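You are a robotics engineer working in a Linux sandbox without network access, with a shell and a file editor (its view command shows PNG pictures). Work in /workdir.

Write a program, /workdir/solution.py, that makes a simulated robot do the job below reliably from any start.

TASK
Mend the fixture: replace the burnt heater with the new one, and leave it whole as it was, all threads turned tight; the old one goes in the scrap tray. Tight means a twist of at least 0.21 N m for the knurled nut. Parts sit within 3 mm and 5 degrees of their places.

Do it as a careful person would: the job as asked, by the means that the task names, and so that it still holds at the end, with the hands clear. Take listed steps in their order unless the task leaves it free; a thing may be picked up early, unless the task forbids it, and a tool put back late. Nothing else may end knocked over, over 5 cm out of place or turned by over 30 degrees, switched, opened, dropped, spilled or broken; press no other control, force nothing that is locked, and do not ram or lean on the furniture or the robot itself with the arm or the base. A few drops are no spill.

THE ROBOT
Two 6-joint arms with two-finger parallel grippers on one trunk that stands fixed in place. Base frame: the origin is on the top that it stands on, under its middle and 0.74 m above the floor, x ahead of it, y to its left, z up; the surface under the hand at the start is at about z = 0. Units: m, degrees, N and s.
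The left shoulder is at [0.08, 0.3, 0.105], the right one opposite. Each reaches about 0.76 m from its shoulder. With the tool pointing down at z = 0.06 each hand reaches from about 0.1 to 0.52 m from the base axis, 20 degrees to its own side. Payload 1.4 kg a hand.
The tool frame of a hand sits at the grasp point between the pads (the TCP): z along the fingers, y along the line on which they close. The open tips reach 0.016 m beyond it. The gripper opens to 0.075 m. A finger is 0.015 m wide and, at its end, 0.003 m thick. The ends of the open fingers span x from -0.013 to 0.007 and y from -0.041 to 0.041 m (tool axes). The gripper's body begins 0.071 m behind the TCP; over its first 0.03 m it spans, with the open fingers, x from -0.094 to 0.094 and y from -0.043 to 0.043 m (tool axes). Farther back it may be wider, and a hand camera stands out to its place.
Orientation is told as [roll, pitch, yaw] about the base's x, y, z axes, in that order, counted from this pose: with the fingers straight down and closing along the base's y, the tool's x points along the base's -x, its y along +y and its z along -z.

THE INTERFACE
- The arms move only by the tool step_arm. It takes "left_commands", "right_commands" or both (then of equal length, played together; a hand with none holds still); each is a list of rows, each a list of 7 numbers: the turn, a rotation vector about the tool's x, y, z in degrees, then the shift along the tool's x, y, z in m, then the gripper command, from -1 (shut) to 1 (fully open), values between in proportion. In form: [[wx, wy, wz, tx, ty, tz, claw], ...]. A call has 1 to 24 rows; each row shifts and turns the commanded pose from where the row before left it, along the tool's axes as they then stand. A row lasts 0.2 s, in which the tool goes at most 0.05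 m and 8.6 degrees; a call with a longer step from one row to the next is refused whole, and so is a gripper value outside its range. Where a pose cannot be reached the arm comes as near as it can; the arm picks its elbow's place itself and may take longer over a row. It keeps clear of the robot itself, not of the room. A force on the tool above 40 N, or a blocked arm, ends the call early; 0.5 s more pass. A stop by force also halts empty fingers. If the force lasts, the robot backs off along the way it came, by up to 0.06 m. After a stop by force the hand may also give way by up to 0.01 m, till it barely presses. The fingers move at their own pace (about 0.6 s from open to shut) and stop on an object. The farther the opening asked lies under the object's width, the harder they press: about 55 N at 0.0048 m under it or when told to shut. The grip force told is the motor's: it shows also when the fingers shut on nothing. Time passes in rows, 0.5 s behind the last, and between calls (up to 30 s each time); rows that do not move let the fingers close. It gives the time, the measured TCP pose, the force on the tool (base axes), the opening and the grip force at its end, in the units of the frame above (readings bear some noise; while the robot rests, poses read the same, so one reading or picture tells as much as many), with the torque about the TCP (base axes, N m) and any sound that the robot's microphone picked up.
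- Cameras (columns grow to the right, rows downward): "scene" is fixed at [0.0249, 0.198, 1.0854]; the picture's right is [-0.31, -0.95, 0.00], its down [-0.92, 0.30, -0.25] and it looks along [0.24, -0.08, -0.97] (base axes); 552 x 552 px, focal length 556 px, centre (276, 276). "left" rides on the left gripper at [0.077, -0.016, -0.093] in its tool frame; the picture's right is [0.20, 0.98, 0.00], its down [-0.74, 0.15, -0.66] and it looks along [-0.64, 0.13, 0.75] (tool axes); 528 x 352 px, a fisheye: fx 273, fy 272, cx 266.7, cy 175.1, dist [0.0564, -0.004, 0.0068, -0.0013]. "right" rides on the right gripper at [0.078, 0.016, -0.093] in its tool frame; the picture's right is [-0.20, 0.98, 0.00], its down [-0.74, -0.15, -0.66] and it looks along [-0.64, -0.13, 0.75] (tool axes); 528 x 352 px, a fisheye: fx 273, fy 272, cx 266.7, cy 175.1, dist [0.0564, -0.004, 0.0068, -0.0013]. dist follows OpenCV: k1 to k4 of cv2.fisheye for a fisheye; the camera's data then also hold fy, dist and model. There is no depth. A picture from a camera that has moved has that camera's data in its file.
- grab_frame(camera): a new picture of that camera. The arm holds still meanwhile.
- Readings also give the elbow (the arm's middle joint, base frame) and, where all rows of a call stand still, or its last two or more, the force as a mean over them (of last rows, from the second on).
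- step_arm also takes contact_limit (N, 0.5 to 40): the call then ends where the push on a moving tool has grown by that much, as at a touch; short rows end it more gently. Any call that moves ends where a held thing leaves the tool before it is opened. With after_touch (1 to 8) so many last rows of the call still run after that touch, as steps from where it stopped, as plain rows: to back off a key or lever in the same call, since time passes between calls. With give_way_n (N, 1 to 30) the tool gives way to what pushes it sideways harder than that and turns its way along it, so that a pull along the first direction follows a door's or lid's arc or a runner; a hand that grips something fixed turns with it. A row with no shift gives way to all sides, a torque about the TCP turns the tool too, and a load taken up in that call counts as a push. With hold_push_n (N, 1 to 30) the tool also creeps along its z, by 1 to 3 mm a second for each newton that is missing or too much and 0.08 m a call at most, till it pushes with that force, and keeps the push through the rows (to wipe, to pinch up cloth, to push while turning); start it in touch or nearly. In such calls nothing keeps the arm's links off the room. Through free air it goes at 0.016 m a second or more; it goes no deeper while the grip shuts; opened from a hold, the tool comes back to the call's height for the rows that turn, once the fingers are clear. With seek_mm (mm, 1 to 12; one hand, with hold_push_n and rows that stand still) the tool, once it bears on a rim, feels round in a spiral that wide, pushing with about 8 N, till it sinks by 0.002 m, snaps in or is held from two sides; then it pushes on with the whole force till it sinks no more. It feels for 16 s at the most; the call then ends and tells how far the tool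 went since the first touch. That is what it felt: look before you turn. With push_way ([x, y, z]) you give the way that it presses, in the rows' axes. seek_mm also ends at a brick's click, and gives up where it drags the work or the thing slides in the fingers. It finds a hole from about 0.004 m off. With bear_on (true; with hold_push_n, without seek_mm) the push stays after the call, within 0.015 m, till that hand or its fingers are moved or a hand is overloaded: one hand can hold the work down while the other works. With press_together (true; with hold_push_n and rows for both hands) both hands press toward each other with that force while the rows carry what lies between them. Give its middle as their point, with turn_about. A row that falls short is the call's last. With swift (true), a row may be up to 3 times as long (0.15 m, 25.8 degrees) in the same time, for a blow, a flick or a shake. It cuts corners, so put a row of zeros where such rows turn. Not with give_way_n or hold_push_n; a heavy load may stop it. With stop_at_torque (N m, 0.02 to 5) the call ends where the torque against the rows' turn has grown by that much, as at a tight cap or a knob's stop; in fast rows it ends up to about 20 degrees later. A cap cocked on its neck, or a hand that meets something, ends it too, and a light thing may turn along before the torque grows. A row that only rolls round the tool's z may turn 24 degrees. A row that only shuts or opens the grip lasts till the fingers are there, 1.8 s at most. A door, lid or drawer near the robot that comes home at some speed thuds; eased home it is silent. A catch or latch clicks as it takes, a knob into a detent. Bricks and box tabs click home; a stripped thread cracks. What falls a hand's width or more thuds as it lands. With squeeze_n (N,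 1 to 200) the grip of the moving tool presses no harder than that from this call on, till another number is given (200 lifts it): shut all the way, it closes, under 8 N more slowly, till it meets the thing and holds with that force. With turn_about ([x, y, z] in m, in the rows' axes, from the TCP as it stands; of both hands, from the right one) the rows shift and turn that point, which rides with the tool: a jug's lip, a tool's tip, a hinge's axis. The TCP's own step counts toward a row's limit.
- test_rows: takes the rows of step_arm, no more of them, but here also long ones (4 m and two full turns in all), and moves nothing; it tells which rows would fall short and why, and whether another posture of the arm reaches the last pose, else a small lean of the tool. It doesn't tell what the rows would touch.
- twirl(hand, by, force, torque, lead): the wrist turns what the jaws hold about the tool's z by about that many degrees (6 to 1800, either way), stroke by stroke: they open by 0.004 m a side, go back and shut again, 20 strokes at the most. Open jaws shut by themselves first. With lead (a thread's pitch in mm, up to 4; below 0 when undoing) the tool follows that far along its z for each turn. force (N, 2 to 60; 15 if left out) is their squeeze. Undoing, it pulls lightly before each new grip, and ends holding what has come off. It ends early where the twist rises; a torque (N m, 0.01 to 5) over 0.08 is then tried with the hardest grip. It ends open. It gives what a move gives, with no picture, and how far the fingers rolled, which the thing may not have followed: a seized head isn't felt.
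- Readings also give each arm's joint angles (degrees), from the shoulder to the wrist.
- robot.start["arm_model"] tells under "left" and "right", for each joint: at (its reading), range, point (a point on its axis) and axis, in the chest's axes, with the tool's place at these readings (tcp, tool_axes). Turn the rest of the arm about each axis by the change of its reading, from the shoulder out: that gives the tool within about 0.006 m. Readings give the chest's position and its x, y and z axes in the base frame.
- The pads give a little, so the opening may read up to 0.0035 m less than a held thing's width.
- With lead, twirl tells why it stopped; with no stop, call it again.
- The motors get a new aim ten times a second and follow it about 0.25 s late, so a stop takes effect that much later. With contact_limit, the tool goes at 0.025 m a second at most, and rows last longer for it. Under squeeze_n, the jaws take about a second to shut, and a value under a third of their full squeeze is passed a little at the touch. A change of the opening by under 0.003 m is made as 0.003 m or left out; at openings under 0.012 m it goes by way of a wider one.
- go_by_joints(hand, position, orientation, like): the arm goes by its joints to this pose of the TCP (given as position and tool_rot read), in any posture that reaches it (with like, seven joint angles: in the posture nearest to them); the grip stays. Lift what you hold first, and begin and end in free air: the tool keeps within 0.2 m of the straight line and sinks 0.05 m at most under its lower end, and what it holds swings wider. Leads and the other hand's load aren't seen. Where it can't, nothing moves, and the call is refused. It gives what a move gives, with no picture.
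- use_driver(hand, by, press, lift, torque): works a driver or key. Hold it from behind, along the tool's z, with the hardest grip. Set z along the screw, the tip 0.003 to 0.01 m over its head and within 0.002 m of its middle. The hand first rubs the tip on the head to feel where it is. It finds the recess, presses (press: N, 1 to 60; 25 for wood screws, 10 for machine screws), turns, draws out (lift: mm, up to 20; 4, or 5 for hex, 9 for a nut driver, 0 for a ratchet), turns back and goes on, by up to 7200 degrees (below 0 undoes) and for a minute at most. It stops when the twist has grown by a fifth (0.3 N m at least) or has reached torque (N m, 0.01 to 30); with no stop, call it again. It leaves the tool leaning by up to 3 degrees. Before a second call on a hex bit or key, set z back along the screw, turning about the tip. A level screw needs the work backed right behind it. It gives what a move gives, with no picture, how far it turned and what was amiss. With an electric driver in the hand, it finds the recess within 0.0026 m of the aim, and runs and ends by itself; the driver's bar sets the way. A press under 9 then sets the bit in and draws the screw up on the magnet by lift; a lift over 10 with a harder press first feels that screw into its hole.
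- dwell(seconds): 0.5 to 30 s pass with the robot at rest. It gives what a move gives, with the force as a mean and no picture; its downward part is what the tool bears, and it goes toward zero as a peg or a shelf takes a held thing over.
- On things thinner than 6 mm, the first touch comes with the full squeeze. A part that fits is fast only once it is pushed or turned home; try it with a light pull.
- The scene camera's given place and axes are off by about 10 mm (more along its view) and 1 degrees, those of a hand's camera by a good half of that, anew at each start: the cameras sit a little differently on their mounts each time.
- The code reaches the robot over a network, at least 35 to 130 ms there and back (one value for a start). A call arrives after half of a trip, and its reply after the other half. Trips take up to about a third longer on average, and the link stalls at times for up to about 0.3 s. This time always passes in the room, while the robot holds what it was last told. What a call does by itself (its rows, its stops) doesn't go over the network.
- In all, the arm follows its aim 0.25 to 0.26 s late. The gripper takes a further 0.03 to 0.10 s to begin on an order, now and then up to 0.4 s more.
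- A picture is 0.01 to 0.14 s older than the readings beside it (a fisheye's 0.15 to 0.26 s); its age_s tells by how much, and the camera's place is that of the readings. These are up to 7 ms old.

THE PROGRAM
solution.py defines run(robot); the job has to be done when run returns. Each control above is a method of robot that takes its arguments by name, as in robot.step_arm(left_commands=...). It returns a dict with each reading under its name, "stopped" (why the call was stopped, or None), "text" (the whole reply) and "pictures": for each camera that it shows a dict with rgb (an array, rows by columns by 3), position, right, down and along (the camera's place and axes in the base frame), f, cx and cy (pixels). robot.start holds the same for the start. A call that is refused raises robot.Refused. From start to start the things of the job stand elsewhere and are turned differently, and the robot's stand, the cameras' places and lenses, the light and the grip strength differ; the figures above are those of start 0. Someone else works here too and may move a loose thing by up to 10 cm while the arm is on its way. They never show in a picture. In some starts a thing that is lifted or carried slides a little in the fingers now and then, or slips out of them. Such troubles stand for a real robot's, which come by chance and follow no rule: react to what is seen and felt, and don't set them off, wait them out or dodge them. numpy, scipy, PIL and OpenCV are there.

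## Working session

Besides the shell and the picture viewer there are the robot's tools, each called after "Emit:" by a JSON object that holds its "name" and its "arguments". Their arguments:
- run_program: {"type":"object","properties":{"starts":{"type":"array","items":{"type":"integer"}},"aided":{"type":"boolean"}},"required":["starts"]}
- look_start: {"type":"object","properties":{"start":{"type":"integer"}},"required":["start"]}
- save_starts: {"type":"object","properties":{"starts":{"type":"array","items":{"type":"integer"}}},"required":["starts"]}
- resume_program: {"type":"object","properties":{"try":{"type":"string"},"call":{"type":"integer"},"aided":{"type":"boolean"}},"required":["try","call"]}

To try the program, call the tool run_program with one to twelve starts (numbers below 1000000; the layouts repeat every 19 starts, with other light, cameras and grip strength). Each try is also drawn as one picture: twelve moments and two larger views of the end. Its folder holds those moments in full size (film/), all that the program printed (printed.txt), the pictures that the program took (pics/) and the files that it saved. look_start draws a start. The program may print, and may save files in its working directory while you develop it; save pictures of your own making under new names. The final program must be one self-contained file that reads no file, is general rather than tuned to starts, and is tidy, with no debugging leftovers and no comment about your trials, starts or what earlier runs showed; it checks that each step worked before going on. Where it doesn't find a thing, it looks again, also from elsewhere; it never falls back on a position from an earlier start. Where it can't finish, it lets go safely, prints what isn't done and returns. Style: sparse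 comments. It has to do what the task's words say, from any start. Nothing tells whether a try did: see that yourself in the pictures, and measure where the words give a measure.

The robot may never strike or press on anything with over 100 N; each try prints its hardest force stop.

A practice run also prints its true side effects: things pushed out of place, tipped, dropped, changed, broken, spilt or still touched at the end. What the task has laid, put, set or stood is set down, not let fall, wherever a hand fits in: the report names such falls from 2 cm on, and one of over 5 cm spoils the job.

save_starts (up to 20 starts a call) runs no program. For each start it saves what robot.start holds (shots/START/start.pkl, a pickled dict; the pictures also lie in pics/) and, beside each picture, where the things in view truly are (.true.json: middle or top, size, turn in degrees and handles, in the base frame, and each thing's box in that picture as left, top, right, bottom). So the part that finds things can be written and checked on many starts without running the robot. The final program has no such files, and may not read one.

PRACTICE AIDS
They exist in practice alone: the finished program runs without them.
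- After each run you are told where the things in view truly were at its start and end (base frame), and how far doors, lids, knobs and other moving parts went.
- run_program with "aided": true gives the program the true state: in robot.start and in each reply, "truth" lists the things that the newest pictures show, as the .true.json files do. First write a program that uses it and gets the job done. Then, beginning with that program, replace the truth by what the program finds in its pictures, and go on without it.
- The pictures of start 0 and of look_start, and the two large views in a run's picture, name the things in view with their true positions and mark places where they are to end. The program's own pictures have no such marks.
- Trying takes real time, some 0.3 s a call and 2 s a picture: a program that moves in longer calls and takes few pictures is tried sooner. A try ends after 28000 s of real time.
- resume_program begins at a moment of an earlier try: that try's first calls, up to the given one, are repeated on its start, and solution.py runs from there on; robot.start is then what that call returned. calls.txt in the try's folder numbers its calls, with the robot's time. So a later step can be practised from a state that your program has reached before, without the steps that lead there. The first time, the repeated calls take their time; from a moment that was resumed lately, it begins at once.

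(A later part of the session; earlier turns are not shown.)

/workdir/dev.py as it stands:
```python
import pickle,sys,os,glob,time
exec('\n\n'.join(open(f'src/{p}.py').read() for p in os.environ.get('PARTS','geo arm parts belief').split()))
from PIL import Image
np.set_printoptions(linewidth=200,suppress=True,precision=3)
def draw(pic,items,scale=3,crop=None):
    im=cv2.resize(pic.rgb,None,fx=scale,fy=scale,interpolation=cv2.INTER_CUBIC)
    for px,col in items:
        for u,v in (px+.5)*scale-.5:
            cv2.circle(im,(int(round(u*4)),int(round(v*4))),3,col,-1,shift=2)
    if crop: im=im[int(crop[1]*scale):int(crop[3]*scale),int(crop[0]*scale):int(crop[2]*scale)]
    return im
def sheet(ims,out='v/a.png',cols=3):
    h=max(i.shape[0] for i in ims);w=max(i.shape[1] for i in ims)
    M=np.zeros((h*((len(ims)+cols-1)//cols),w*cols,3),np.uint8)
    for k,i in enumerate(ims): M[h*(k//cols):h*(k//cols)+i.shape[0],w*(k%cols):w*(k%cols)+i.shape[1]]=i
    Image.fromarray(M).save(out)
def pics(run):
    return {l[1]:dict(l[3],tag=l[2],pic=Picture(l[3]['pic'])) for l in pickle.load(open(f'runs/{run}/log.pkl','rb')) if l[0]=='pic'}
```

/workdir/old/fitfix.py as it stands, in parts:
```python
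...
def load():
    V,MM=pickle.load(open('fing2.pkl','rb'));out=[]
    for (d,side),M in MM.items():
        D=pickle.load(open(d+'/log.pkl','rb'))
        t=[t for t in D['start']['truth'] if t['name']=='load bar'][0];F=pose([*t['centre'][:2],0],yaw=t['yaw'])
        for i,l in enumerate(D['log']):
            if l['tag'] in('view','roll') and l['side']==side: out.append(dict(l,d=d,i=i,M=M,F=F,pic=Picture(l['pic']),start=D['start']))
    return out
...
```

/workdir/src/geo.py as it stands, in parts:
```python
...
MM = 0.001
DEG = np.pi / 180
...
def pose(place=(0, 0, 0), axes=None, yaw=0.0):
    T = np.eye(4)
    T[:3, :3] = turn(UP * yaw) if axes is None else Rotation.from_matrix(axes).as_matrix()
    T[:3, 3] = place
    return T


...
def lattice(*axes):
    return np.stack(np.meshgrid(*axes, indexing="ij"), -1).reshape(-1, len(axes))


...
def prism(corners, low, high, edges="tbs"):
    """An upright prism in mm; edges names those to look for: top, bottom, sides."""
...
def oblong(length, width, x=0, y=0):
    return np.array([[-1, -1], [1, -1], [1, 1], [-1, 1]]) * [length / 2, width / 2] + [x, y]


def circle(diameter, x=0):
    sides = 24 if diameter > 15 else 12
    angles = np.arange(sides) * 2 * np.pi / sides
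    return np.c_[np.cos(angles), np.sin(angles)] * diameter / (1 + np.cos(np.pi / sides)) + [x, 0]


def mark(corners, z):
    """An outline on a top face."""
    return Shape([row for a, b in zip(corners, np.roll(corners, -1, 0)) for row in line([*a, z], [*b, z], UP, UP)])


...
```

View /workdir/start0/pics/000_scene.png

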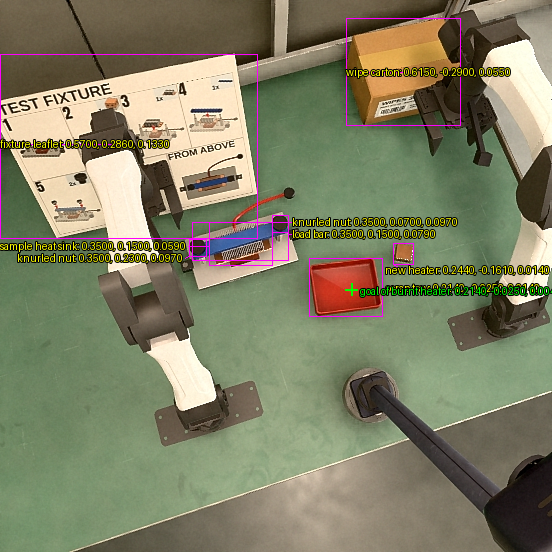

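```bash
cd /workdir && ls runs/009_start0/pics | head -100 | tr '\n' ' '; python3 - <<'E'
import pickle,numpy as np
from PIL import Image
ims=[]
for s in (3,8,17,5,18,2):
    st=pickle.load(open(f'shots/{s}/start.pkl','rb'))
    ims.append(st['pictures']['scene']['rgb'])
M=np.vstack([np.hstack(ims[:3]),np.hstack(ims[3:])])
Image.fromarray(M).save('v/a.png')
E
```

```text
000_left.json 000_left.png 000_right.json 000_right.png 000_scene.json 000_scene.png 005_left.json 005_left.png 007_left.json 007_left.png 009_left.json 009_left.png 011_left.json 011_left.png 014_left.json 014_left.png 015_left.json 015_left.png 017_left.json 017_left.png 020_left.json 020_left.png 022_left.json 022_left.png 025_left.json 025_left.png 038_left.json 038_left.png 041_left.json 041_left.png 066_left.json 066_left.png 091_left.json 091_left.png 114_left.json 114_left.png 119_left.json 119_left.png 122_left.json 122_left.png 124_left.json 124_left.png 134_left.json 134_left.png 136_left.json 136_left.png 139_left.json 139_left.png 141_left.json 141_left.png 143_left.json 143_left.png 153_left.json 153_left.png 155_left.json 155_left.png 177_left.json 177_left.png 199_left.json 199_left.png 220_left.json 220_left.png 225_left.json 225_left.png 227_left.json 227_left.png 229_left.json 229_left.png 240_left.json 240_left.png 242_left.json 242_left.png 244_left.json 244_left.png 246_left.json 246_left.png 248_left.json 248_left.png 251_left.json 251_left.png 262_left.json 262_left.png 269_left.json 269_left.png 272_left.json 272_left.png 274_left.json 274_left.png 276_left.json 276_left.png 278_left.json 278_left.png 280_left.json 280_left.png 291_left.json 291_left.png 293_left.json 293_left.png 295_left.json 295_left.png 
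```

View /workdir/v/a.png

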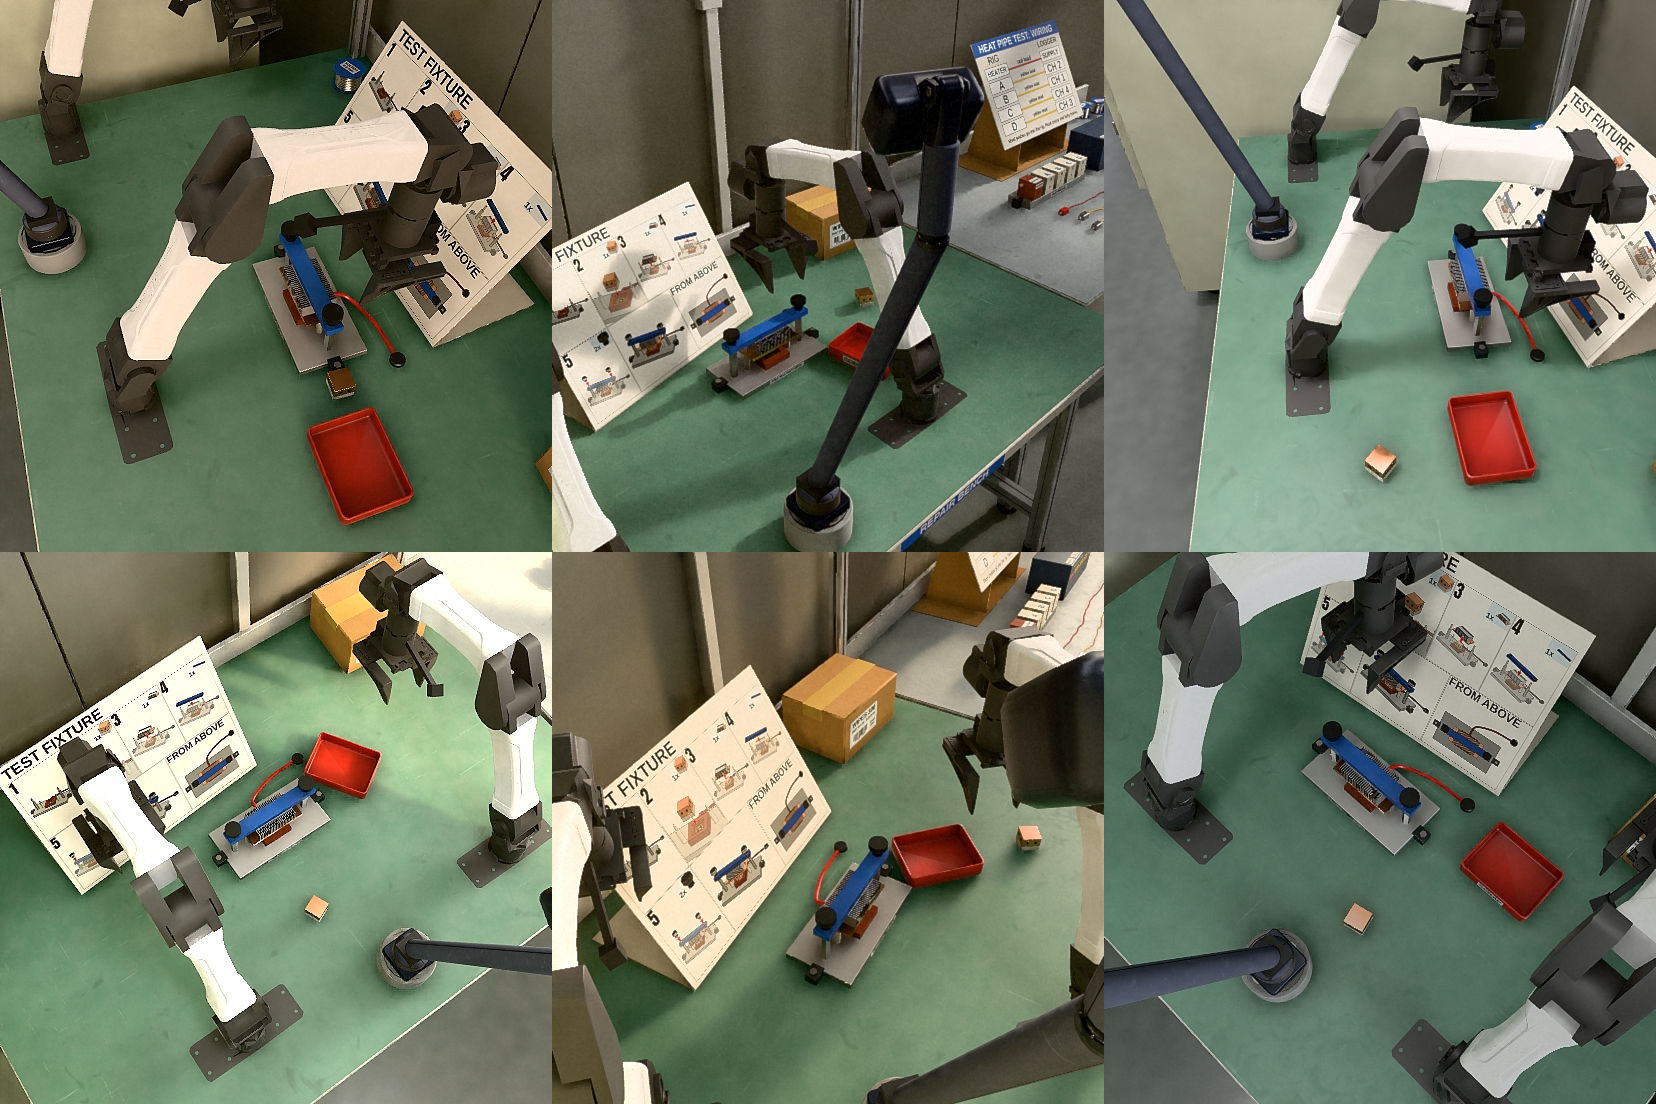

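```bash
cd /workdir && python3 - <<'E'
import json,glob,numpy as np
for s in range(19):
    T={}
    for f in sorted(glob.glob(f'shots/{s}/pics/*.true.json')):
        for t in json.load(open(f))['things']: T[t['name']]=t
    def c(n):
        if n not in T: return '      -        '
        t=T[n];p=np.array(t['centre'][:2]);L=np.hypot(*(p-[.06,.3]));R=np.hypot(*(p-[.06,-.3]))
        return '(%.3f,%6.3f,%4d L%.2f R%.2f)'%(*p,t['yaw'],L,R)
    print(s,'fx',c('load bar'),'new',c('new heater'),'tray',c('scrap tray'),'leaf',c('fixture leaflet')[:18],'cart',c('wipe carton')[:18])
E
cat shots/0/pics/000_scene.json; python3 - <<'E'
import pickle
st=pickle.load(open('/workdir/shots/0/start.pkl','rb'))
print({k:v for k,v in st.items() if k!='pictures'})
E
```

```text
0 fx (0.350, 0.150, -90 L0.33 R0.54) new (0.244,-0.161, -27 L0.50 R0.23) tray (0.214,-0.025,  80 L0.36 R0.32) leaf (0.570, 0.286, -94 cart (0.615,-0.290, -94
1 fx (0.350, 0.150, -90 L0.33 R0.54) new (0.200, 0.065, -98 L0.27 R0.39) tray (0.222,-0.133, -82 L0.46 R0.23) leaf (0.595, 0.189, -88 cart (0.615,-0.290, -94
2 fx (0.300, 0.100, -90 L0.31 R0.47) new (0.132,-0.037, 103 L0.34 R0.27) tray (0.350,-0.155, -90 L0.54 R0.32) leaf (0.512, 0.162, -84 cart (0.565,-0.340, -94
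3 fx (0.350,-0.250, -90 L0.62 R0.29) new (0.344,-0.393, 176 L0.75 R0.30) tray (0.318,-0.509,  89 L0.85 R0.33) leaf (0.581,-0.164, -85 cart       -        
4 fx (0.350, 0.150, -90 L0.33 R0.54) new (0.248, 0.110, -93 L0.27 R0.45) tray (0.239,-0.141,-168 L0.48 R0.24) leaf (0.576, 0.247, -88 cart (0.615,-0.290, -94
5 fx (0.350, 0.050, -90 L0.38 R0.45) new (0.167, 0.074,-157 L0.25 R0.39) tray (0.375,-0.143,  33 L0.54 R0.35) leaf (0.553, 0.211, -85 cart (0.615,-0.390, -94
6 fx (0.350, 0.050, -90 L0.38 R0.45) new (0.227, 0.040, -41 L0.31 R0.38) tray (0.385,-0.144,  38 L0.55 R0.36) leaf (0.564, 0.176, -81 cart (0.615,-0.390, -94
7 fx (0.300, 0.100, -90 L0.31 R0.47) new (0.189, 0.075, -61 L0.26 R0.40) tray (0.350,-0.155, -90 L0.54 R0.32) leaf (0.514, 0.194, -79 cart (0.565,-0.340, -94
8 fx (0.350,-0.200, -90 L0.58 R0.31) new (0.363,-0.480,  65 L0.84 R0.35) tray (0.228,-0.352,-172 L0.67 R0.18) leaf (0.540,-0.052, -78 cart (0.615,-0.640, -94
9 fx (0.300, 0.100, -90 L0.31 R0.47) new (0.194, 0.105, -88 L0.24 R0.43) tray (0.350,-0.155, -90 L0.54 R0.32) leaf (0.532, 0.245, -89 cart (0.565,-0.340, -94
10 fx (0.350, 0.050, -90 L0.38 R0.45) new (0.240,-0.108,-178 L0.45 R0.26) tray (0.340,-0.157,-180 L0.54 R0.31) leaf (0.588, 0.202, -83 cart (0.615,-0.390, -94
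11 fx (0.350, 0.150, -90 L0.33 R0.54) new (0.277,-0.011,-149 L0.38 R0.36) tray (0.255,-0.160,  -8 L0.50 R0.24) leaf (0.571, 0.287, -88 cart (0.615,-0.290, -94
12 fx (0.350, 0.050, -90 L0.38 R0.45) new (0.108,-0.047,   0 L0.35 R0.26) tray (0.400,-0.205, -90 L0.61 R0.35) leaf (0.582, 0.155, -92 cart (0.615,-0.390, -94
13 fx (0.300,-0.250, -90 L0.60 R0.25) new (0.259,-0.414, 122 L0.74 R0.23) tray (0.350,-0.505, -90 L0.86 R0.36) leaf (0.514,-0.098, -81 cart       -        
14 fx (0.350, 0.150, -90 L0.33 R0.54) new (0.343,-0.027,  21 L0.43 R0.39) tray (0.182,-0.108,-157 L0.43 R0.23) leaf (0.582, 0.138, -87 cart (0.615,-0.290, -94
15 fx (0.350, 0.050, -90 L0.38 R0.45) new (0.168,-0.108,-178 L0.42 R0.22) tray (0.342,-0.158, 102 L0.54 R0.32) leaf (0.554, 0.187, -79 cart (0.615,-0.390, -94
16 fx (0.350,-0.250, -90 L0.62 R0.29) new (0.267,-0.476, 145 L0.80 R0.27) tray (0.400,-0.505, -90 L0.87 R0.40) leaf (0.562,-0.106, -78 cart       -        
17 fx (0.350,-0.200, -90 L0.58 R0.31) new (0.162,-0.497, -44 L0.80 R0.22) tray (0.325,-0.473,  91 L0.82 R0.32) leaf (0.571,-0.140, -79 cart (0.615,-0.640, -94
18 fx (0.318,-0.035, -45 L0.42 R0.37) new (0.402,-0.381,-102 L0.76 R0.35) tray (0.406,-0.211,  90 L0.62 R0.36) leaf (0.479, 0.142, -43 cart (0.817,-0.159, -49
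{"position": [0.0249, 0.198, 1.0854], "right": [-0.3118, -0.9502, 0.0], "down": [-0.9203, 0.302, -0.2488], "along": [0.2364, -0.0776, -0.9686], "f": 556.2, "cx": 276.0, "cy": 276.0, "age_s": 0.043}{'stopped': None, 'text': 't: 0.0\nleft_position: [0.3975, 0.2944, 0.1164]\nleft_tool_rot: [-0.7, 0.2, 0.2]\nleft_wrist_force: [0.6, -0.4, 0.5]\nleft_torque: [-0.01, -0.05, -0.01]\nleft_finger_gap: 0.075\nleft_grasp_force: 0.2\nleft_joint angles: [0.5, 24.7, 0.0, 76.3, 79.1, 89.3, 0.7]\nleft_elbow: [0.1901, 0.2989, 0.3449]\nright_position: [0.398, -0.2937, 0.1246]\nright_tool_rot: [0.6, 0.7, -0.2]\nright_wrist_force: [-0.6, -0.1, 0.3]\nright_torque: [0.03, 0.01, -0.02]\nright_finger_gap: 0.075\nright_grasp_force: 0.1\nright_joint angles: [0.6, 25.4, 0.0, 73.6, 81.6, 89.4, 0.9]\nright_elbow: [0.1931, -0.2981, 0.3428]\nchest position: [-0.0001, -0.0, 0.1052]\nchest axes: [[1.0, 0.0, 0.0], [0.0, 1.0, 0.0], [0.0, 0.0, 1.0]]', 't': 0.0, 'left_position': [0.3975, 0.2944, 0.1164], 'left_tool_rot': [-0.7, 0.2, 0.2], 'left_wrist_force': [0.6, -0.4, 0.5], 'left_torque': [-0.01, -0.05, -0.01], 'left_finger_gap': 0.075, 'left_grasp_force': 0.2, 'left_joint angles': [0.5, 24.7, 0.0, 76.3, 79.1, 89.3, 0.7], 'left_elbow': [0.1901, 0.2989, 0.3449], 'right_position': [0.398, -0.2937, 0.1246], 'right_tool_rot': [0.6, 0.7, -0.2], 'right_wrist_force': [-0.6, -0.1, 0.3], 'right_torque': [0.03, 0.01, -0.02], 'right_finger_gap': 0.075, 'right_grasp_force': 0.1, 'right_joint angles': [0.6, 25.4, 0.0, 73.6, 81.6, 89.4, 0.9], 'right_elbow': [0.1931, -0.2981, 0.3428], 'chest position': [-0.0001, -0.0, 0.1052], 'chest axes': [[1.0, 0.0, 0.0], [0.0, 1.0, 0.0], [0.0, 0.0, 1.0]], 'arm_model': {'left': {'at': [0.54, 24.74, 0.01, 76.34, 79.13, 89.3, 0.69], 'range': [[-148.0, 173.0], [-88.0, 118.0], [0.0, 0.0],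 [2.0, 175.0], [-88.0, 88.0], [2.0, 178.0], [-118.0, 118.0]], 'point': [[0.06, 0.3, -0.0409], [0.08, 0.2998, 0.0], [0.08, 0.2998, 0.0], [0.1905, 0.2988, 0.2398], [0.4424, 0.2964, 0.2516], [0.4817, 0.2961, 0.1774], [0.442, 0.296, 0.1423]], 'axis': [[0.0, 0.0, -1.0], [0.0093, 1.0, 0.0], [0.0, 0.0, 0.0], [0.0093, 1.0, 0.0], [0.0093, 1.0, 0.0], [1.0, -0.0093, -0.0037], [0.0038, 0.0122, 0.9999]], 'slides': [False, False, False, False, False, False, False], 'tcp': [0.3975, 0.2943, 0.0115], 'tool_axes': [[-1.0, -0.0027, 0.0039], [-0.0028, 0.9999, -0.0121], [-0.0038, -0.0122, -0.9999]]}, 'right': {'at': [0.64, 25.42, 0.0, 73.61, 81.62, 89.36, 0.85], 'range': [[-148.0, 173.0], [-88.0, 118.0], [0.0, 0.0], [2.0, 175.0], [-88.0, 88.0], [2.0, 178.0], [-118.0, 118.0]], 'point': [[0.06, -0.3, -0.0409], [0.08, -0.2998, 0.0], [0.08, -0.2998, 0.0], [0.1933, -0.2985, 0.2385], [0.4447, -0.2957, 0.2593], [0.4833, -0.2953, 0.1848], [0.4434, -0.2953, 0.15]], 'axis': [[0.0, 0.0, 1.0], [-0.0111, 0.9999, 0.0], [0.0, 0.0, 0.0], [-0.0111, 0.9999, 0.0], [-0.0111, 0.9999, 0.0], [-0.9999, -0.0111, 0.0113], [-0.0114, 0.011, -0.9999]], 'slides': [False, False, False, False, False, False, False], 'tcp': [0.3979, -0.2937, 0.0195], 'tool_axes': [[-0.9999, 0.0038, 0.0115], [0.0039, 0.9999, 0.011], [-0.0114, 0.011, -0.9999]]}}}
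```

```bash
cd /workdir && sed -n 150,200p runs/009_start0/printed.txt; head -30 runs/009_start0/calls.txt | cut -c1-200; ls -la --time-style=full-iso runs/006_start*/printed.txt runs/006_start*/solution.py
```

```text
     err [-0.43  0.48 -1.13] [-0.22 -0.02 -0.02] gap 0.0517
    shut err [-1.43  0.72 -1.22] [-0.18  0.23  0.08] gap 0.0316
326 held found 0.77 len 295 moved [-0.02 -0.24  0.17] [-0.1  -0.02  0.04] tool [ 0.85  0.22 44.79] 0.1s
    lift err [-2.24  0.8  -3.92] [-0.05  0.64  0.12] gap 0.0316
328 lift found 0.79 len 291 moved [ 0.32 -0.17 -0.46] [-0.05 -0.06 -0.  ] tool [ 0.42 -0.47 49.81] 0.0s
    lift err [-2.33  1.09 -4.91] [0.17 0.87 0.12] gap 0.0316
330 lift found 0.78 len 274 moved [-0.22 -0.15 -0.25] [-0.03  0.04 -0.02] tool [ 0.18 -1.08 61.04] 0.0s
    lift err [-1.81  0.53 -4.38] [0.21 0.8  0.06] gap 0.0316
332 lift found 0.80 len 248 moved [-0.31 -0.41 -0.11] [-0.   -0.   -0.08] tool [ 0.93 -0.76 76.68] 0.1s
334 lifted found 0.89 len 169 moved [-0.06 -0.44  0.46] [-0.04 -0.11  0.07] tool [  2.07  -0.18 156.92] 0.1s
336 carried found 0.80 len 78 moved [-2.13  1.51 -2.61] [ 0.82  0.52 -0.26] tool [ 174.03 -137.98  156.6 ] 0.2s
    hover err [-0.09 -0.06 -0.61] [-0.83  0.2  -0.14] gap 0.0316
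    down err [-0.15  0.58  4.15] [-0.46  0.11 -0.17] gap 0.0316
345 parked found 0.86 len 77 moved [ 0.24  2.77 -3.4 ] [ 0.71  0.47 -0.18] tool [ 172.41 -134.67   65.66] 0.2s
347 parked found 0.79 len 97 moved [-0.53  0.11 -0.89] [ 0.27 -0.08 -0.19] tool [ 174.19 -134.96   93.16] 0.1s
349 parked found 0.81 len 74 moved [-1.18  0.51 -0.77] [ 0.3   0.19 -0.06] tool [ 173.36 -137.23  163.75] 0.1s
353 empty found 0.80 len 295 moved [ 1.59 -1.6   1.44] [-0.31 -0.66  0.08] tool [  3.17   3.18 159.56] 0.2s
357 empty found 0.82 len 235 moved [-0.9   1.06 -0.81] [ 0.51  0.18 -0.07] tool [  0.91  -0.1  150.18] 0.2s
361 empty found 0.81 len 337 moved [ 0.75 -0.89 -0.19] [-0.2  -0.19 -0.03] tool [  2.01 -28.82 130.88] 0.2s
365 empty found 0.79 len 342 moved [-0.07 -0.2   0.44] [-0.11 -0.07  0.03] tool [-59.68   0.3  135.38] 0.2s
369 empty found 0.78 len 366 moved [ 0.74 -0.23 -0.56] [ 0.04 -0.19 -0.1 ] tool [ 59.21   1.9  132.87] 0.3s
373 empty found 0.79 len 276 moved [ 0.12 -0.24 -0.59] [-0.02 -0.   -0.03] tool [  0.5  -70.67 126.03] 0.2s
1 1.6 s step_arm
2 4.5 s step_arm
3 5.7 s step_arm
4 5.9 s grab_frame
5 7.0 s step_arm
6 7.1 s grab_frame
7 8.1 s step_arm
8 8.3 s grab_frame
9 9.3 s step_arm
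10 9.4 s grab_frame
11 13.3 s step_arm
12 13.5 s grab_frame
13 14.2 s grab_frame
14 17.5 s step_arm
15 17.7 s grab_frame
16 21.2 s step_arm
17 21.4 s grab_frame
18 23.8 s step_arm
19 24.0 s grab_frame
20 26.4 s step_arm
21 26.5 s grab_frame
22 28.1 s step_arm
23 29.6 s step_arm
24 31.0 s step_arm
25 32.5 s step_arm
26 33.5 s step_arm
27 36.0 s step_arm
28 37.4 s step_arm
29 38.9 s step_arm
30 40.4 s step_arm
-rw-r--r-- 1 agent agent 2318 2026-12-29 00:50:58.169474965 +0000 runs/006_start0/printed.txt
-rw-r--r-- 1 agent agent 5785 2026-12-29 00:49:50.123386976 +0000 runs/006_start0/solution.py
-rw-r--r-- 1 agent agent 3140 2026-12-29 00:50:58.524391181 +0000 runs/006_start13/printed.txt
-rw-r--r-- 1 agent agent 5785 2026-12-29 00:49:49.131567467 +0000 runs/006_start13/solution.py
-rw-r--r-- 1 agent agent 3580 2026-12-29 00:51:32.622010029 +0000 runs/006_start5/printed.txt
-rw-r--r-- 1 agent agent 5785 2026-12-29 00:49:50.224048538 +0000 runs/006_start5/solution.py
-rw-r--r-- 1 agent agent 2652 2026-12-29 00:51:00.213062708 +0000 runs/006_start8/printed.txt
-rw-r--r-- 1 agent agent 5785 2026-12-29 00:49:50.127280479 +0000 runs/006_start8/solution.py
```

Emit:
{"name": "save_starts", "arguments": {"starts": [19,20,21,22,23,24,25,26,27,28,29,30,31,32,33,34,35,36,37,38]}}

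```text
shots/19: start.pkl, pics/000_scene.true.json, pics/000_right.true.json, pics/000_left.true.json
shots/20: start.pkl, pics/000_scene.true.json, pics/000_right.true.json, pics/000_left.true.json
shots/21: start.pkl, pics/000_scene.true.json, pics/000_right.true.json, pics/000_left.true.json
shots/22: start.pkl, pics/000_scene.true.json, pics/000_right.true.json, pics/000_left.true.json
shots/23: start.pkl, pics/000_scene.true.json, pics/000_right.true.json, pics/000_left.true.json
shots/24: start.pkl, pics/000_scene.true.json, pics/000_right.true.json, pics/000_left.true.json
shots/25: start.pkl, pics/000_scene.true.json, pics/000_right.true.json, pics/000_left.true.json
shots/26: start.pkl, pics/000_scene.true.json, pics/000_right.true.json, pics/000_left.true.json
shots/27: start.pkl, pics/000_scene.true.json, pics/000_right.true.json, pics/000_left.true.json
shots/28: start.pkl, pics/000_scene.true.json, pics/000_right.true.json, pics/000_left.true.json
shots/29: start.pkl, pics/000_scene.true.json, pics/000_right.true.json, pics/000_left.true.json
shots/30: start.pkl, pics/000_scene.true.json, pics/000_right.true.json, pics/000_left.true.json
shots/31: start.pkl, pics/000_scene.true.json, pics/000_right.true.json, pics/000_left.true.json
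shots/32: start.pkl, pics/000_scene.true.json, pics/000_right.true.json, pics/000_left.true.json
shots/33: start.pkl, pics/000_scene.true.json, pics/000_right.true.json, pics/000_left.true.json
shots/34: start.pkl, pics/000_scene.true.json, pics/000_right.true.json, pics/000_left.true.json
shots/35: start.pkl, pics/000_scene.true.json, pics/000_right.true.json, pics/000_left.true.json
shots/36: start.pkl, pics/000_scene.true.json, pics/000_right.true.json, pics/000_left.true.json
shots/37: start.pkl, pics/000_scene.true.json, pics/000_right.true.json, pics/000_left.true.json
shots/38: start.pkl, pics/000_scene.true.json, pics/000_right.true.json, pics/000_left.true.json
```

Emit:
{"name": "save_starts", "arguments": {"starts": [39,40,41,42,43,44,45,46,47,48,49,50,51,52,53,54,55,56,57,58]}}

```text
shots/39: start.pkl, pics/000_scene.true.json, pics/000_right.true.json, pics/000_left.true.json
shots/40: start.pkl, pics/000_scene.true.json, pics/000_right.true.json, pics/000_left.true.json
shots/41: start.pkl, pics/000_scene.true.json, pics/000_right.true.json, pics/000_left.true.json
shots/42: start.pkl, pics/000_scene.true.json, pics/000_right.true.json, pics/000_left.true.json
shots/43: start.pkl, pics/000_scene.true.json, pics/000_right.true.json, pics/000_left.true.json
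shots/44: start.pkl, pics/000_scene.true.json, pics/000_right.true.json, pics/000_left.true.json
shots/45: start.pkl, pics/000_scene.true.json, pics/000_right.true.json, pics/000_left.true.json
shots/46: start.pkl, pics/000_scene.true.json, pics/000_right.true.json, pics/000_left.true.json
shots/47: start.pkl, pics/000_scene.true.json, pics/000_right.true.json, pics/000_left.true.json
shots/48: start.pkl, pics/000_scene.true.json, pics/000_right.true.json, pics/000_left.true.json
shots/49: start.pkl, pics/000_scene.true.json, pics/000_right.true.json, pics/000_left.true.json
shots/50: start.pkl, pics/000_scene.true.json, pics/000_right.true.json, pics/000_left.true.json
shots/51: start.pkl, pics/000_scene.true.json, pics/000_right.true.json, pics/000_left.true.json
shots/52: start.pkl, pics/000_scene.true.json, pics/000_right.true.json, pics/000_left.true.json
shots/53: start.pkl, pics/000_scene.true.json, pics/000_right.true.json, pics/000_left.true.json
shots/54: start.pkl, pics/000_scene.true.json, pics/000_right.true.json, pics/000_left.true.json
shots/55: start.pkl, pics/000_scene.true.json, pics/000_right.true.json, pics/000_left.true.json
shots/56: start.pkl, pics/000_scene.true.json, pics/000_right.true.json, pics/000_left.true.json
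shots/57: start.pkl, pics/000_scene.true.json, pics/000_right.true.json, pics/000_left.true.json
shots/58: start.pkl, pics/000_scene.true.json, pics/000_right.true.json, pics/000_left.true.json
```

```bash
cd /workdir && python3 - <<'E'
import json,glob,numpy as np,pickle
from PIL import Image,ImageDraw
for s in (0,19,38,57,1,20,39,58,12,31,50):
    T={}
    for f in sorted(glob.glob(f'shots/{s}/pics/*.true.json')):
        for t in json.load(open(f))['things']: T[t['name']]=t
    st=pickle.load(open(f'shots/{s}/start.pkl','rb'))
    print(s,[(T[n]['centre'][:2],T[n]['yaw']) for n in('load bar','new heater','scrap tray') if n in T],np.round(st['pictures']['scene']['position'],2))
ims=[]
for s in range(19,59):
    st=pickle.load(open(f'shots/{s}/start.pkl','rb'))
    im=Image.fromarray(st['pictures']['scene']['rgb']).resize((230,230),Image.LANCZOS);ImageDraw.Draw(im).text((2,2),str(s),fill=(255,255,0));ims.append(np.array(im))
Image.fromarray(np.vstack([np.hstack(ims[i:i+8]) for i in range(0,40,8)])).save('v/a.png')
E
```

```text
0 [([0.35, 0.15], -90.0), ([0.244, -0.161], -27.0), ([0.214, -0.025], 80.0)] [0.02 0.2  1.09]
19 [([0.35, 0.15], -90.0), ([0.244, -0.161], -27.0), ([0.214, -0.025], 80.0)] [-0.14  0.14  1.41]
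38 [([0.35, 0.15], -90.0), ([0.244, -0.161], -27.0), ([0.214, -0.025], 80.0)] [-0.38 -0.44  0.65]
57 [([0.35, 0.15], -90.0), ([0.244, -0.161], -27.0), ([0.214, -0.025], 80.0)] [-0.24  0.16  1.38]
1 [([0.35, 0.15], -90.0), ([0.2, 0.065], -98.0), ([0.222, -0.133], -82.0)] [-0.03 -0.14  1.02]
20 [([0.35, 0.15], -90.0), ([0.2, 0.065], -98.0), ([0.222, -0.133], -82.0)] [-0.11 -0.79  1.06]
39 [([0.35, 0.15], -90.0), ([0.2, 0.065], -98.0), ([0.222, -0.133], -82.0)] [ 0.06 -0.15  1.05]
58 [([0.35, 0.15], -90.0), ([0.2, 0.065], -98.0), ([0.222, -0.133], -82.0)] [-0.05 -0.13  1.02]
12 [([0.35, 0.05], -90.0), ([0.108, -0.047], 0.0), ([0.4, -0.205], -90.0)] [ 0.03 -0.02  1.09]
31 [([0.35, 0.05], -90.0), ([0.108, -0.047], 0.0), ([0.4, -0.205], -90.0)] [-0.29  0.02  1.36]
50 [([0.35, 0.05], -90.0), ([0.108, -0.047], 0.0), ([0.4, -0.205], -90.0)] [-0.15  0.03  1.04]
```

View /workdir/v/a.png

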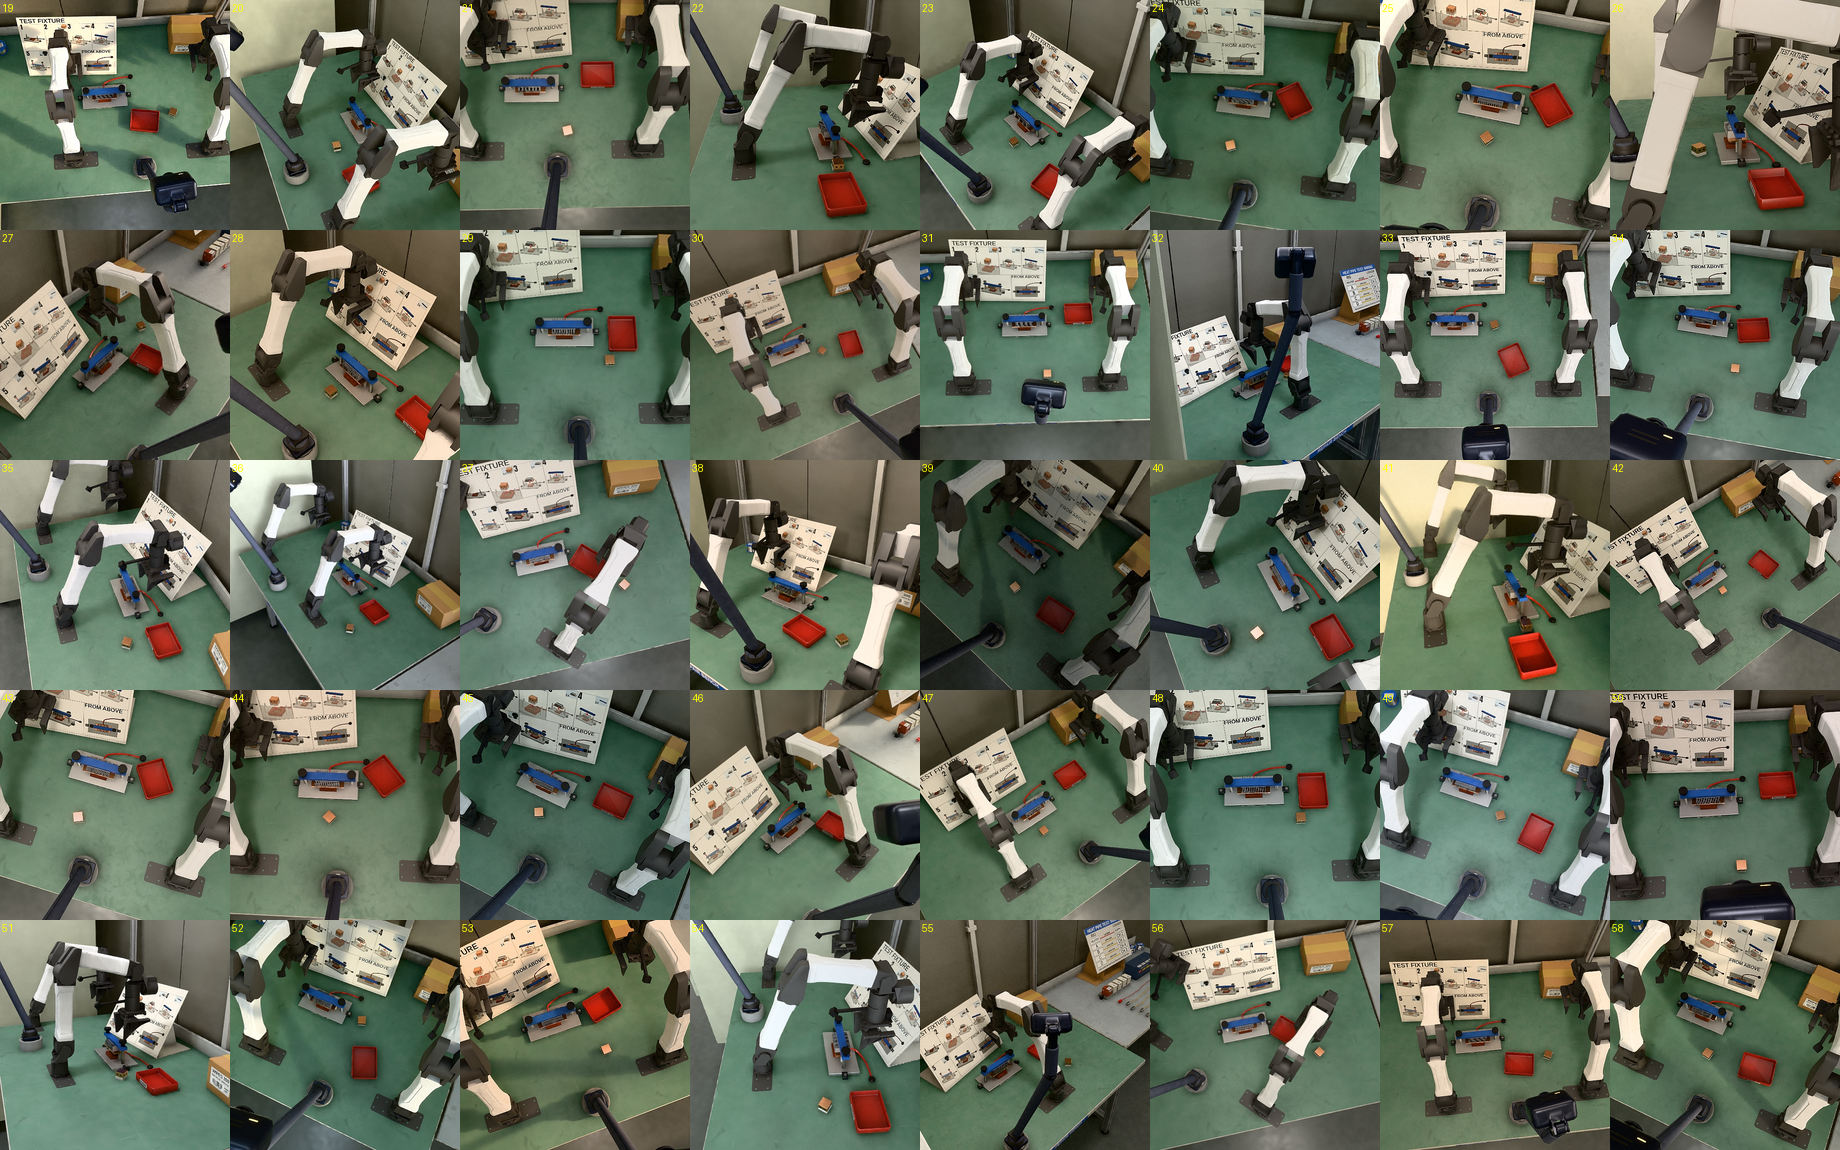

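```bash
cd /workdir && cat > src/parts.py <<'E'
# The things, in mm, each with its origin under its middle; x runs along the bar

POSTS, PINS = (-80, 80), (-49, 49)
TRAY_FLOOR = 4 * MM


def hexagon(diameter, x):
    angles = np.arange(6) * np.pi / 3 + np.pi / 6
    return np.c_[np.cos(angles), np.sin(angles)] * diameter / 2 + [x, 0]


def rounded(length, width, radius):
    angles = np.arange(4)[:, None] * np.pi / 2 + np.linspace(np.pi, 1.5 * np.pi, 4)
    middles = oblong(length - 2 * radius, width - 2 * radius)[:, None]
    return (middles + radius * np.stack([np.cos(angles), np.sin(angles)], -1)).reshape(-1, 2)


class Thing:
    """period is the turn after which it looks the same; grasp and entry are heights over its foot:
    that of the TCP, and that by which it must rise to be clear of its seat."""

    def __init__(self, name, shape, size, colour, period=180, seat=(0, 0, 0), grasp=0, entry=0):
        self.name, self.shape, self.colour = name, shape, colour
        self.size, self.period = np.array(size) * MM, period * DEG
        self.seat, self.grasp, self.entry = pose(np.array(seat) * MM), grasp * MM, entry * MM
        self.face = lattice(np.linspace(-0.32, 0.32, 5), [-0.25, 0, 0.25], [1]) * self.size
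        self.pose = None

    def correct(self, change):
        self.pose = self.pose @ pose([*change[:2], 0], yaw=change[2])


def make_fixture():
    shape = prism(oblong(209.3, 109.1), 0, 11.6, "t") + prism(oblong(60, 60), 11.6, 25.9) + mark(oblong(36.9, 36.9), 25.9)
    for post, pin, clamp in zip(POSTS, PINS, (-112.8, 112.8)):
        shape += prism(hexagon(13.9, post), 11.6, 67.5, "st") + prism(circle(7.7, post), 67.5, 95.7, "st")
        shape += prism(circle(12, pin), 11.6, 44.2, "st") + prism(circle(4.7, pin), 44.2, 57.5, "st")
        shape += prism(oblong(24.6, 20.3, clamp), 0, 15.4, "t") + prism(hexagon(11, clamp * 1.03), 15.4, 20, "t")
    fixture = Thing("fixture", shape, (250, 110, 109), "blue")
    fixture.face = lattice(np.linspace(-50, 50, 7), [-6, 6], [84.7]) * MM
    return fixture


def make_nut(post):
    shape = prism(circle(29.6), 14.3, 24) + prism(circle(16.3), 0, 14.3, "sb")
    return Thing("nut", shape, (29.6, 29.6, 24), "dark", 0, (post, 0, 85), 22, 10.7)


def make_bar():
    shape = sum((mark(circle(10.3, post), 11) for post in POSTS), prism(oblong(188, 26.1), 0, 11))
    return Thing("load bar", shape, (188, 26.1, 11), "blue", 180, (0, 0, 73.7), 18.5, 22)


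def make_sink():
    shape = prism(oblong(111.6, 53.7), 0, 6.1) + prism(oblong(80, 53.7), 6.1, 27, "s") + mark(oblong(80, 26.2), 27)
    shape = sum((mark(circle(6.8, pin), 6.1) for pin in PINS), shape)
    return Thing("heat sink", shape, (111.6, 53.7, 27), "grey", 180, (0, 0, 46), 25, 11.5)


def make_heater(name, colour):
    return Thing(name, prism(oblong(31.8, 31.8), 0, 28), (31.8, 31.8, 28), colour, 90, (0, 0, 18), 28, 8)


def make_tray():
    return Thing("tray", prism(rounded(130, 100, 10), 0, 28), (130, 100, 28), "red")
E
cat > t.py <<'E'
from dev import *
import json
def chroma(rgb):
    s=np.log(cv2.GaussianBlur(rgb.astype(np.float32),(0,0),.8)+8)
    return s[...,0]-s[...,1],s[...,2]-s[...,1],s.mean(2)
ims=[];
for s in range(59):
    st=pickle.load(open(f'shots/{s}/start.pkl','rb'));row=[]
    for c in('scene','left','right'):
        rgb=st['pictures'][c]['rgb'];a,b,l=chroma(rgb)
        g=(a<-.1)&(b<-.03)&(l>3)
        if g.sum()<100: row.append('none');continue
        row.append('%4.0f%% a %.2f(%.2f..%.2f) b %.2f(%.2f..%.2f) l %.1f'%(100*g.mean(),*np.percentile(a[g],[50,3,97]),*np.percentile(b[g],[50,3,97]),np.median(l[g])))
    if s%2: print(s,' | '.join(row))
E
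python3 t.py
```

```text
1   47% a -0.26(-0.43..-0.17) b -0.20(-0.33..-0.15) l 4.6 |   42% a -0.31(-0.46..-0.23) b -0.26(-0.40..-0.22) l 4.4 |   43% a -0.33(-0.50..-0.24) b -0.23(-0.42..-0.18) l 4.5
3   49% a -0.25(-0.46..-0.18) b -0.30(-0.50..-0.23) l 4.5 |   39% a -0.41(-0.72..-0.13) b -0.28(-0.88..-0.20) l 4.4 |   29% a -0.32(-0.47..-0.13) b -0.31(-0.53..-0.21) l 4.4
5   45% a -0.23(-0.39..-0.15) b -0.25(-0.38..-0.20) l 5.0 |   42% a -0.30(-0.45..-0.24) b -0.31(-0.43..-0.26) l 4.6 |   46% a -0.22(-0.36..-0.12) b -0.28(-0.41..-0.19) l 5.1
7   45% a -0.31(-0.61..-0.22) b -0.23(-0.41..-0.17) l 4.5 |   44% a -0.37(-0.54..-0.27) b -0.34(-0.50..-0.27) l 4.3 |   40% a -0.35(-0.58..-0.14) b -0.25(-0.45..-0.14) l 4.4
9   55% a -0.23(-0.38..-0.17) b -0.17(-0.28..-0.14) l 4.8 |   38% a -0.31(-0.42..-0.23) b -0.22(-0.29..-0.17) l 4.7 |   43% a -0.27(-0.38..-0.14) b -0.21(-0.37..-0.16) l 4.8
11   43% a -0.26(-0.42..-0.19) b -0.27(-0.42..-0.20) l 4.5 |   41% a -0.34(-0.48..-0.25) b -0.34(-0.55..-0.28) l 4.2 |   44% a -0.32(-0.41..-0.20) b -0.31(-0.56..-0.24) l 4.5
13   41% a -0.26(-0.43..-0.20) b -0.23(-0.40..-0.19) l 4.6 |   30% a -0.32(-0.68..-0.20) b -0.22(-0.51..-0.17) l 4.4 |   28% a -0.29(-0.47..-0.17) b -0.26(-0.44..-0.18) l 4.6
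15   46% a -0.32(-0.59..-0.21) b -0.24(-0.40..-0.19) l 4.5 |   40% a -0.42(-0.66..-0.30) b -0.32(-0.52..-0.24) l 4.1 |   48% a -0.35(-0.56..-0.13) b -0.28(-0.49..-0.17) l 4.4
17   38% a -0.24(-0.32..-0.17) b -0.15(-0.23..-0.12) l 4.9 |   52% a -0.28(-0.58..-0.18) b -0.15(-0.44..-0.11) l 4.8 |   32% a -0.23(-0.34..-0.16) b -0.18(-0.29..-0.15) l 4.9
19   47% a -0.26(-0.60..-0.19) b -0.25(-0.34..-0.17) l 4.8 |   41% a -0.26(-0.59..-0.21) b -0.31(-0.49..-0.26) l 4.5 |   48% a -0.31(-0.61..-0.24) b -0.25(-0.44..-0.20) l 4.5
21   53% a -0.22(-0.43..-0.14) b -0.23(-0.41..-0.19) l 4.7 |   34% a -0.35(-0.47..-0.12) b -0.26(-0.46..-0.21) l 4.4 |   42% a -0.32(-0.59..-0.15) b -0.23(-0.52..-0.18) l 4.6
23   35% a -0.30(-0.47..-0.20) b -0.23(-0.40..-0.17) l 4.6 |   41% a -0.32(-0.49..-0.24) b -0.25(-0.43..-0.21) l 4.4 |   46% a -0.29(-0.48..-0.21) b -0.25(-0.50..-0.20) l 4.5
25   58% a -0.21(-0.39..-0.13) b -0.25(-0.40..-0.20) l 4.7 |   48% a -0.32(-0.49..-0.16) b -0.28(-0.52..-0.21) l 4.5 |   49% a -0.31(-0.53..-0.20) b -0.25(-0.51..-0.17) l 4.6
27   34% a -0.23(-0.43..-0.11) b -0.24(-0.43..-0.17) l 4.6 |   40% a -0.34(-0.65..-0.19) b -0.33(-0.79..-0.21) l 4.3 |   34% a -0.26(-0.45..-0.12) b -0.27(-0.42..-0.17) l 4.5
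29   62% a -0.31(-0.58..-0.18) b -0.19(-0.40..-0.14) l 4.6 |   53% a -0.38(-0.59..-0.13) b -0.24(-0.63..-0.17) l 4.5 |   50% a -0.34(-0.62..-0.21) b -0.23(-0.56..-0.18) l 4.5
31   44% a -0.30(-0.47..-0.18) b -0.18(-0.29..-0.14) l 4.7 |   45% a -0.31(-0.46..-0.22) b -0.25(-0.41..-0.18) l 4.4 |   39% a -0.28(-0.47..-0.12) b -0.24(-0.43..-0.16) l 4.5
33   40% a -0.24(-0.41..-0.17) b -0.17(-0.30..-0.13) l 4.7 |   44% a -0.37(-0.57..-0.14) b -0.25(-0.45..-0.20) l 4.4 |   42% a -0.33(-0.50..-0.24) b -0.18(-0.37..-0.14) l 4.6
35   40% a -0.24(-0.36..-0.18) b -0.18(-0.26..-0.14) l 4.8 |   37% a -0.25(-0.50..-0.14) b -0.24(-0.53..-0.20) l 4.7 |   28% a -0.24(-0.35..-0.14) b -0.23(-0.32..-0.14) l 4.6
37   53% a -0.23(-0.35..-0.19) b -0.14(-0.20..-0.10) l 4.8 |    7% a -0.61(-0.82..-0.26) b -0.64(-1.03..-0.37) l 3.6 |   45% a -0.22(-0.32..-0.12) b -0.18(-0.28..-0.14) l 4.7
39   47% a -0.33(-0.56..-0.12) b -0.27(-0.46..-0.18) l 4.0 |   43% a -0.33(-0.51..-0.24) b -0.39(-0.62..-0.32) l 4.3 |   44% a -0.28(-0.34..-0.21) b -0.31(-0.47..-0.25) l 4.5
41   39% a -0.23(-0.52..-0.16) b -0.32(-0.48..-0.28) l 4.7 |   37% a -0.44(-0.83..-0.21) b -0.41(-0.85..-0.28) l 4.1 |   29% a -0.29(-0.50..-0.14) b -0.36(-0.56..-0.23) l 4.4
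43   61% a -0.20(-0.33..-0.14) b -0.20(-0.33..-0.16) l 4.8 |   42% a -0.26(-0.36..-0.17) b -0.27(-0.41..-0.22) l 4.7 |   51% a -0.27(-0.41..-0.20) b -0.24(-0.47..-0.20) l 4.6
45   56% a -0.35(-0.61..-0.14) b -0.15(-0.29..-0.08) l 4.5 |   55% a -0.40(-0.61..-0.13) b -0.26(-0.40..-0.11) l 4.3 |   48% a -0.38(-0.61..-0.14) b -0.22(-0.33..-0.06) l 4.3
47   47% a -0.25(-0.47..-0.16) b -0.24(-0.41..-0.19) l 4.6 |   41% a -0.36(-0.50..-0.13) b -0.28(-0.66..-0.22) l 4.5 |   44% a -0.36(-0.58..-0.14) b -0.25(-0.51..-0.19) l 4.5
49   51% a -0.27(-0.41..-0.19) b -0.10(-0.17..-0.07) l 4.8 |   45% a -0.33(-0.46..-0.13) b -0.12(-0.21..-0.08) l 4.7 |   45% a -0.32(-0.51..-0.23) b -0.08(-0.21..-0.05) l 4.8
51   40% a -0.29(-0.35..-0.24) b -0.14(-0.21..-0.12) l 4.9 |   33% a -0.24(-0.63..-0.14) b -0.18(-0.61..-0.15) l 4.8 |   32% a -0.26(-0.43..-0.17) b -0.19(-0.36..-0.15) l 4.7
53   50% a -0.17(-0.43..-0.13) b -0.32(-0.45..-0.25) l 4.6 |   41% a -0.32(-0.60..-0.22) b -0.35(-0.49..-0.27) l 4.3 |   48% a -0.25(-0.53..-0.19) b -0.30(-0.48..-0.24) l 4.7
55   29% a -0.26(-0.37..-0.14) b -0.24(-0.45..-0.20) l 4.6 |   48% a -0.29(-0.67..-0.17) b -0.29(-0.85..-0.21) l 4.4 |   30% a -0.26(-0.44..-0.17) b -0.30(-0.60..-0.25) l 4.3
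57   43% a -0.20(-0.36..-0.13) b -0.29(-0.40..-0.24) l 4.6 |   41% a -0.34(-0.49..-0.25) b -0.25(-0.37..-0.21) l 4.5 |   47% a -0.37(-0.55..-0.28) b -0.21(-0.39..-0.16) l 4.4
```

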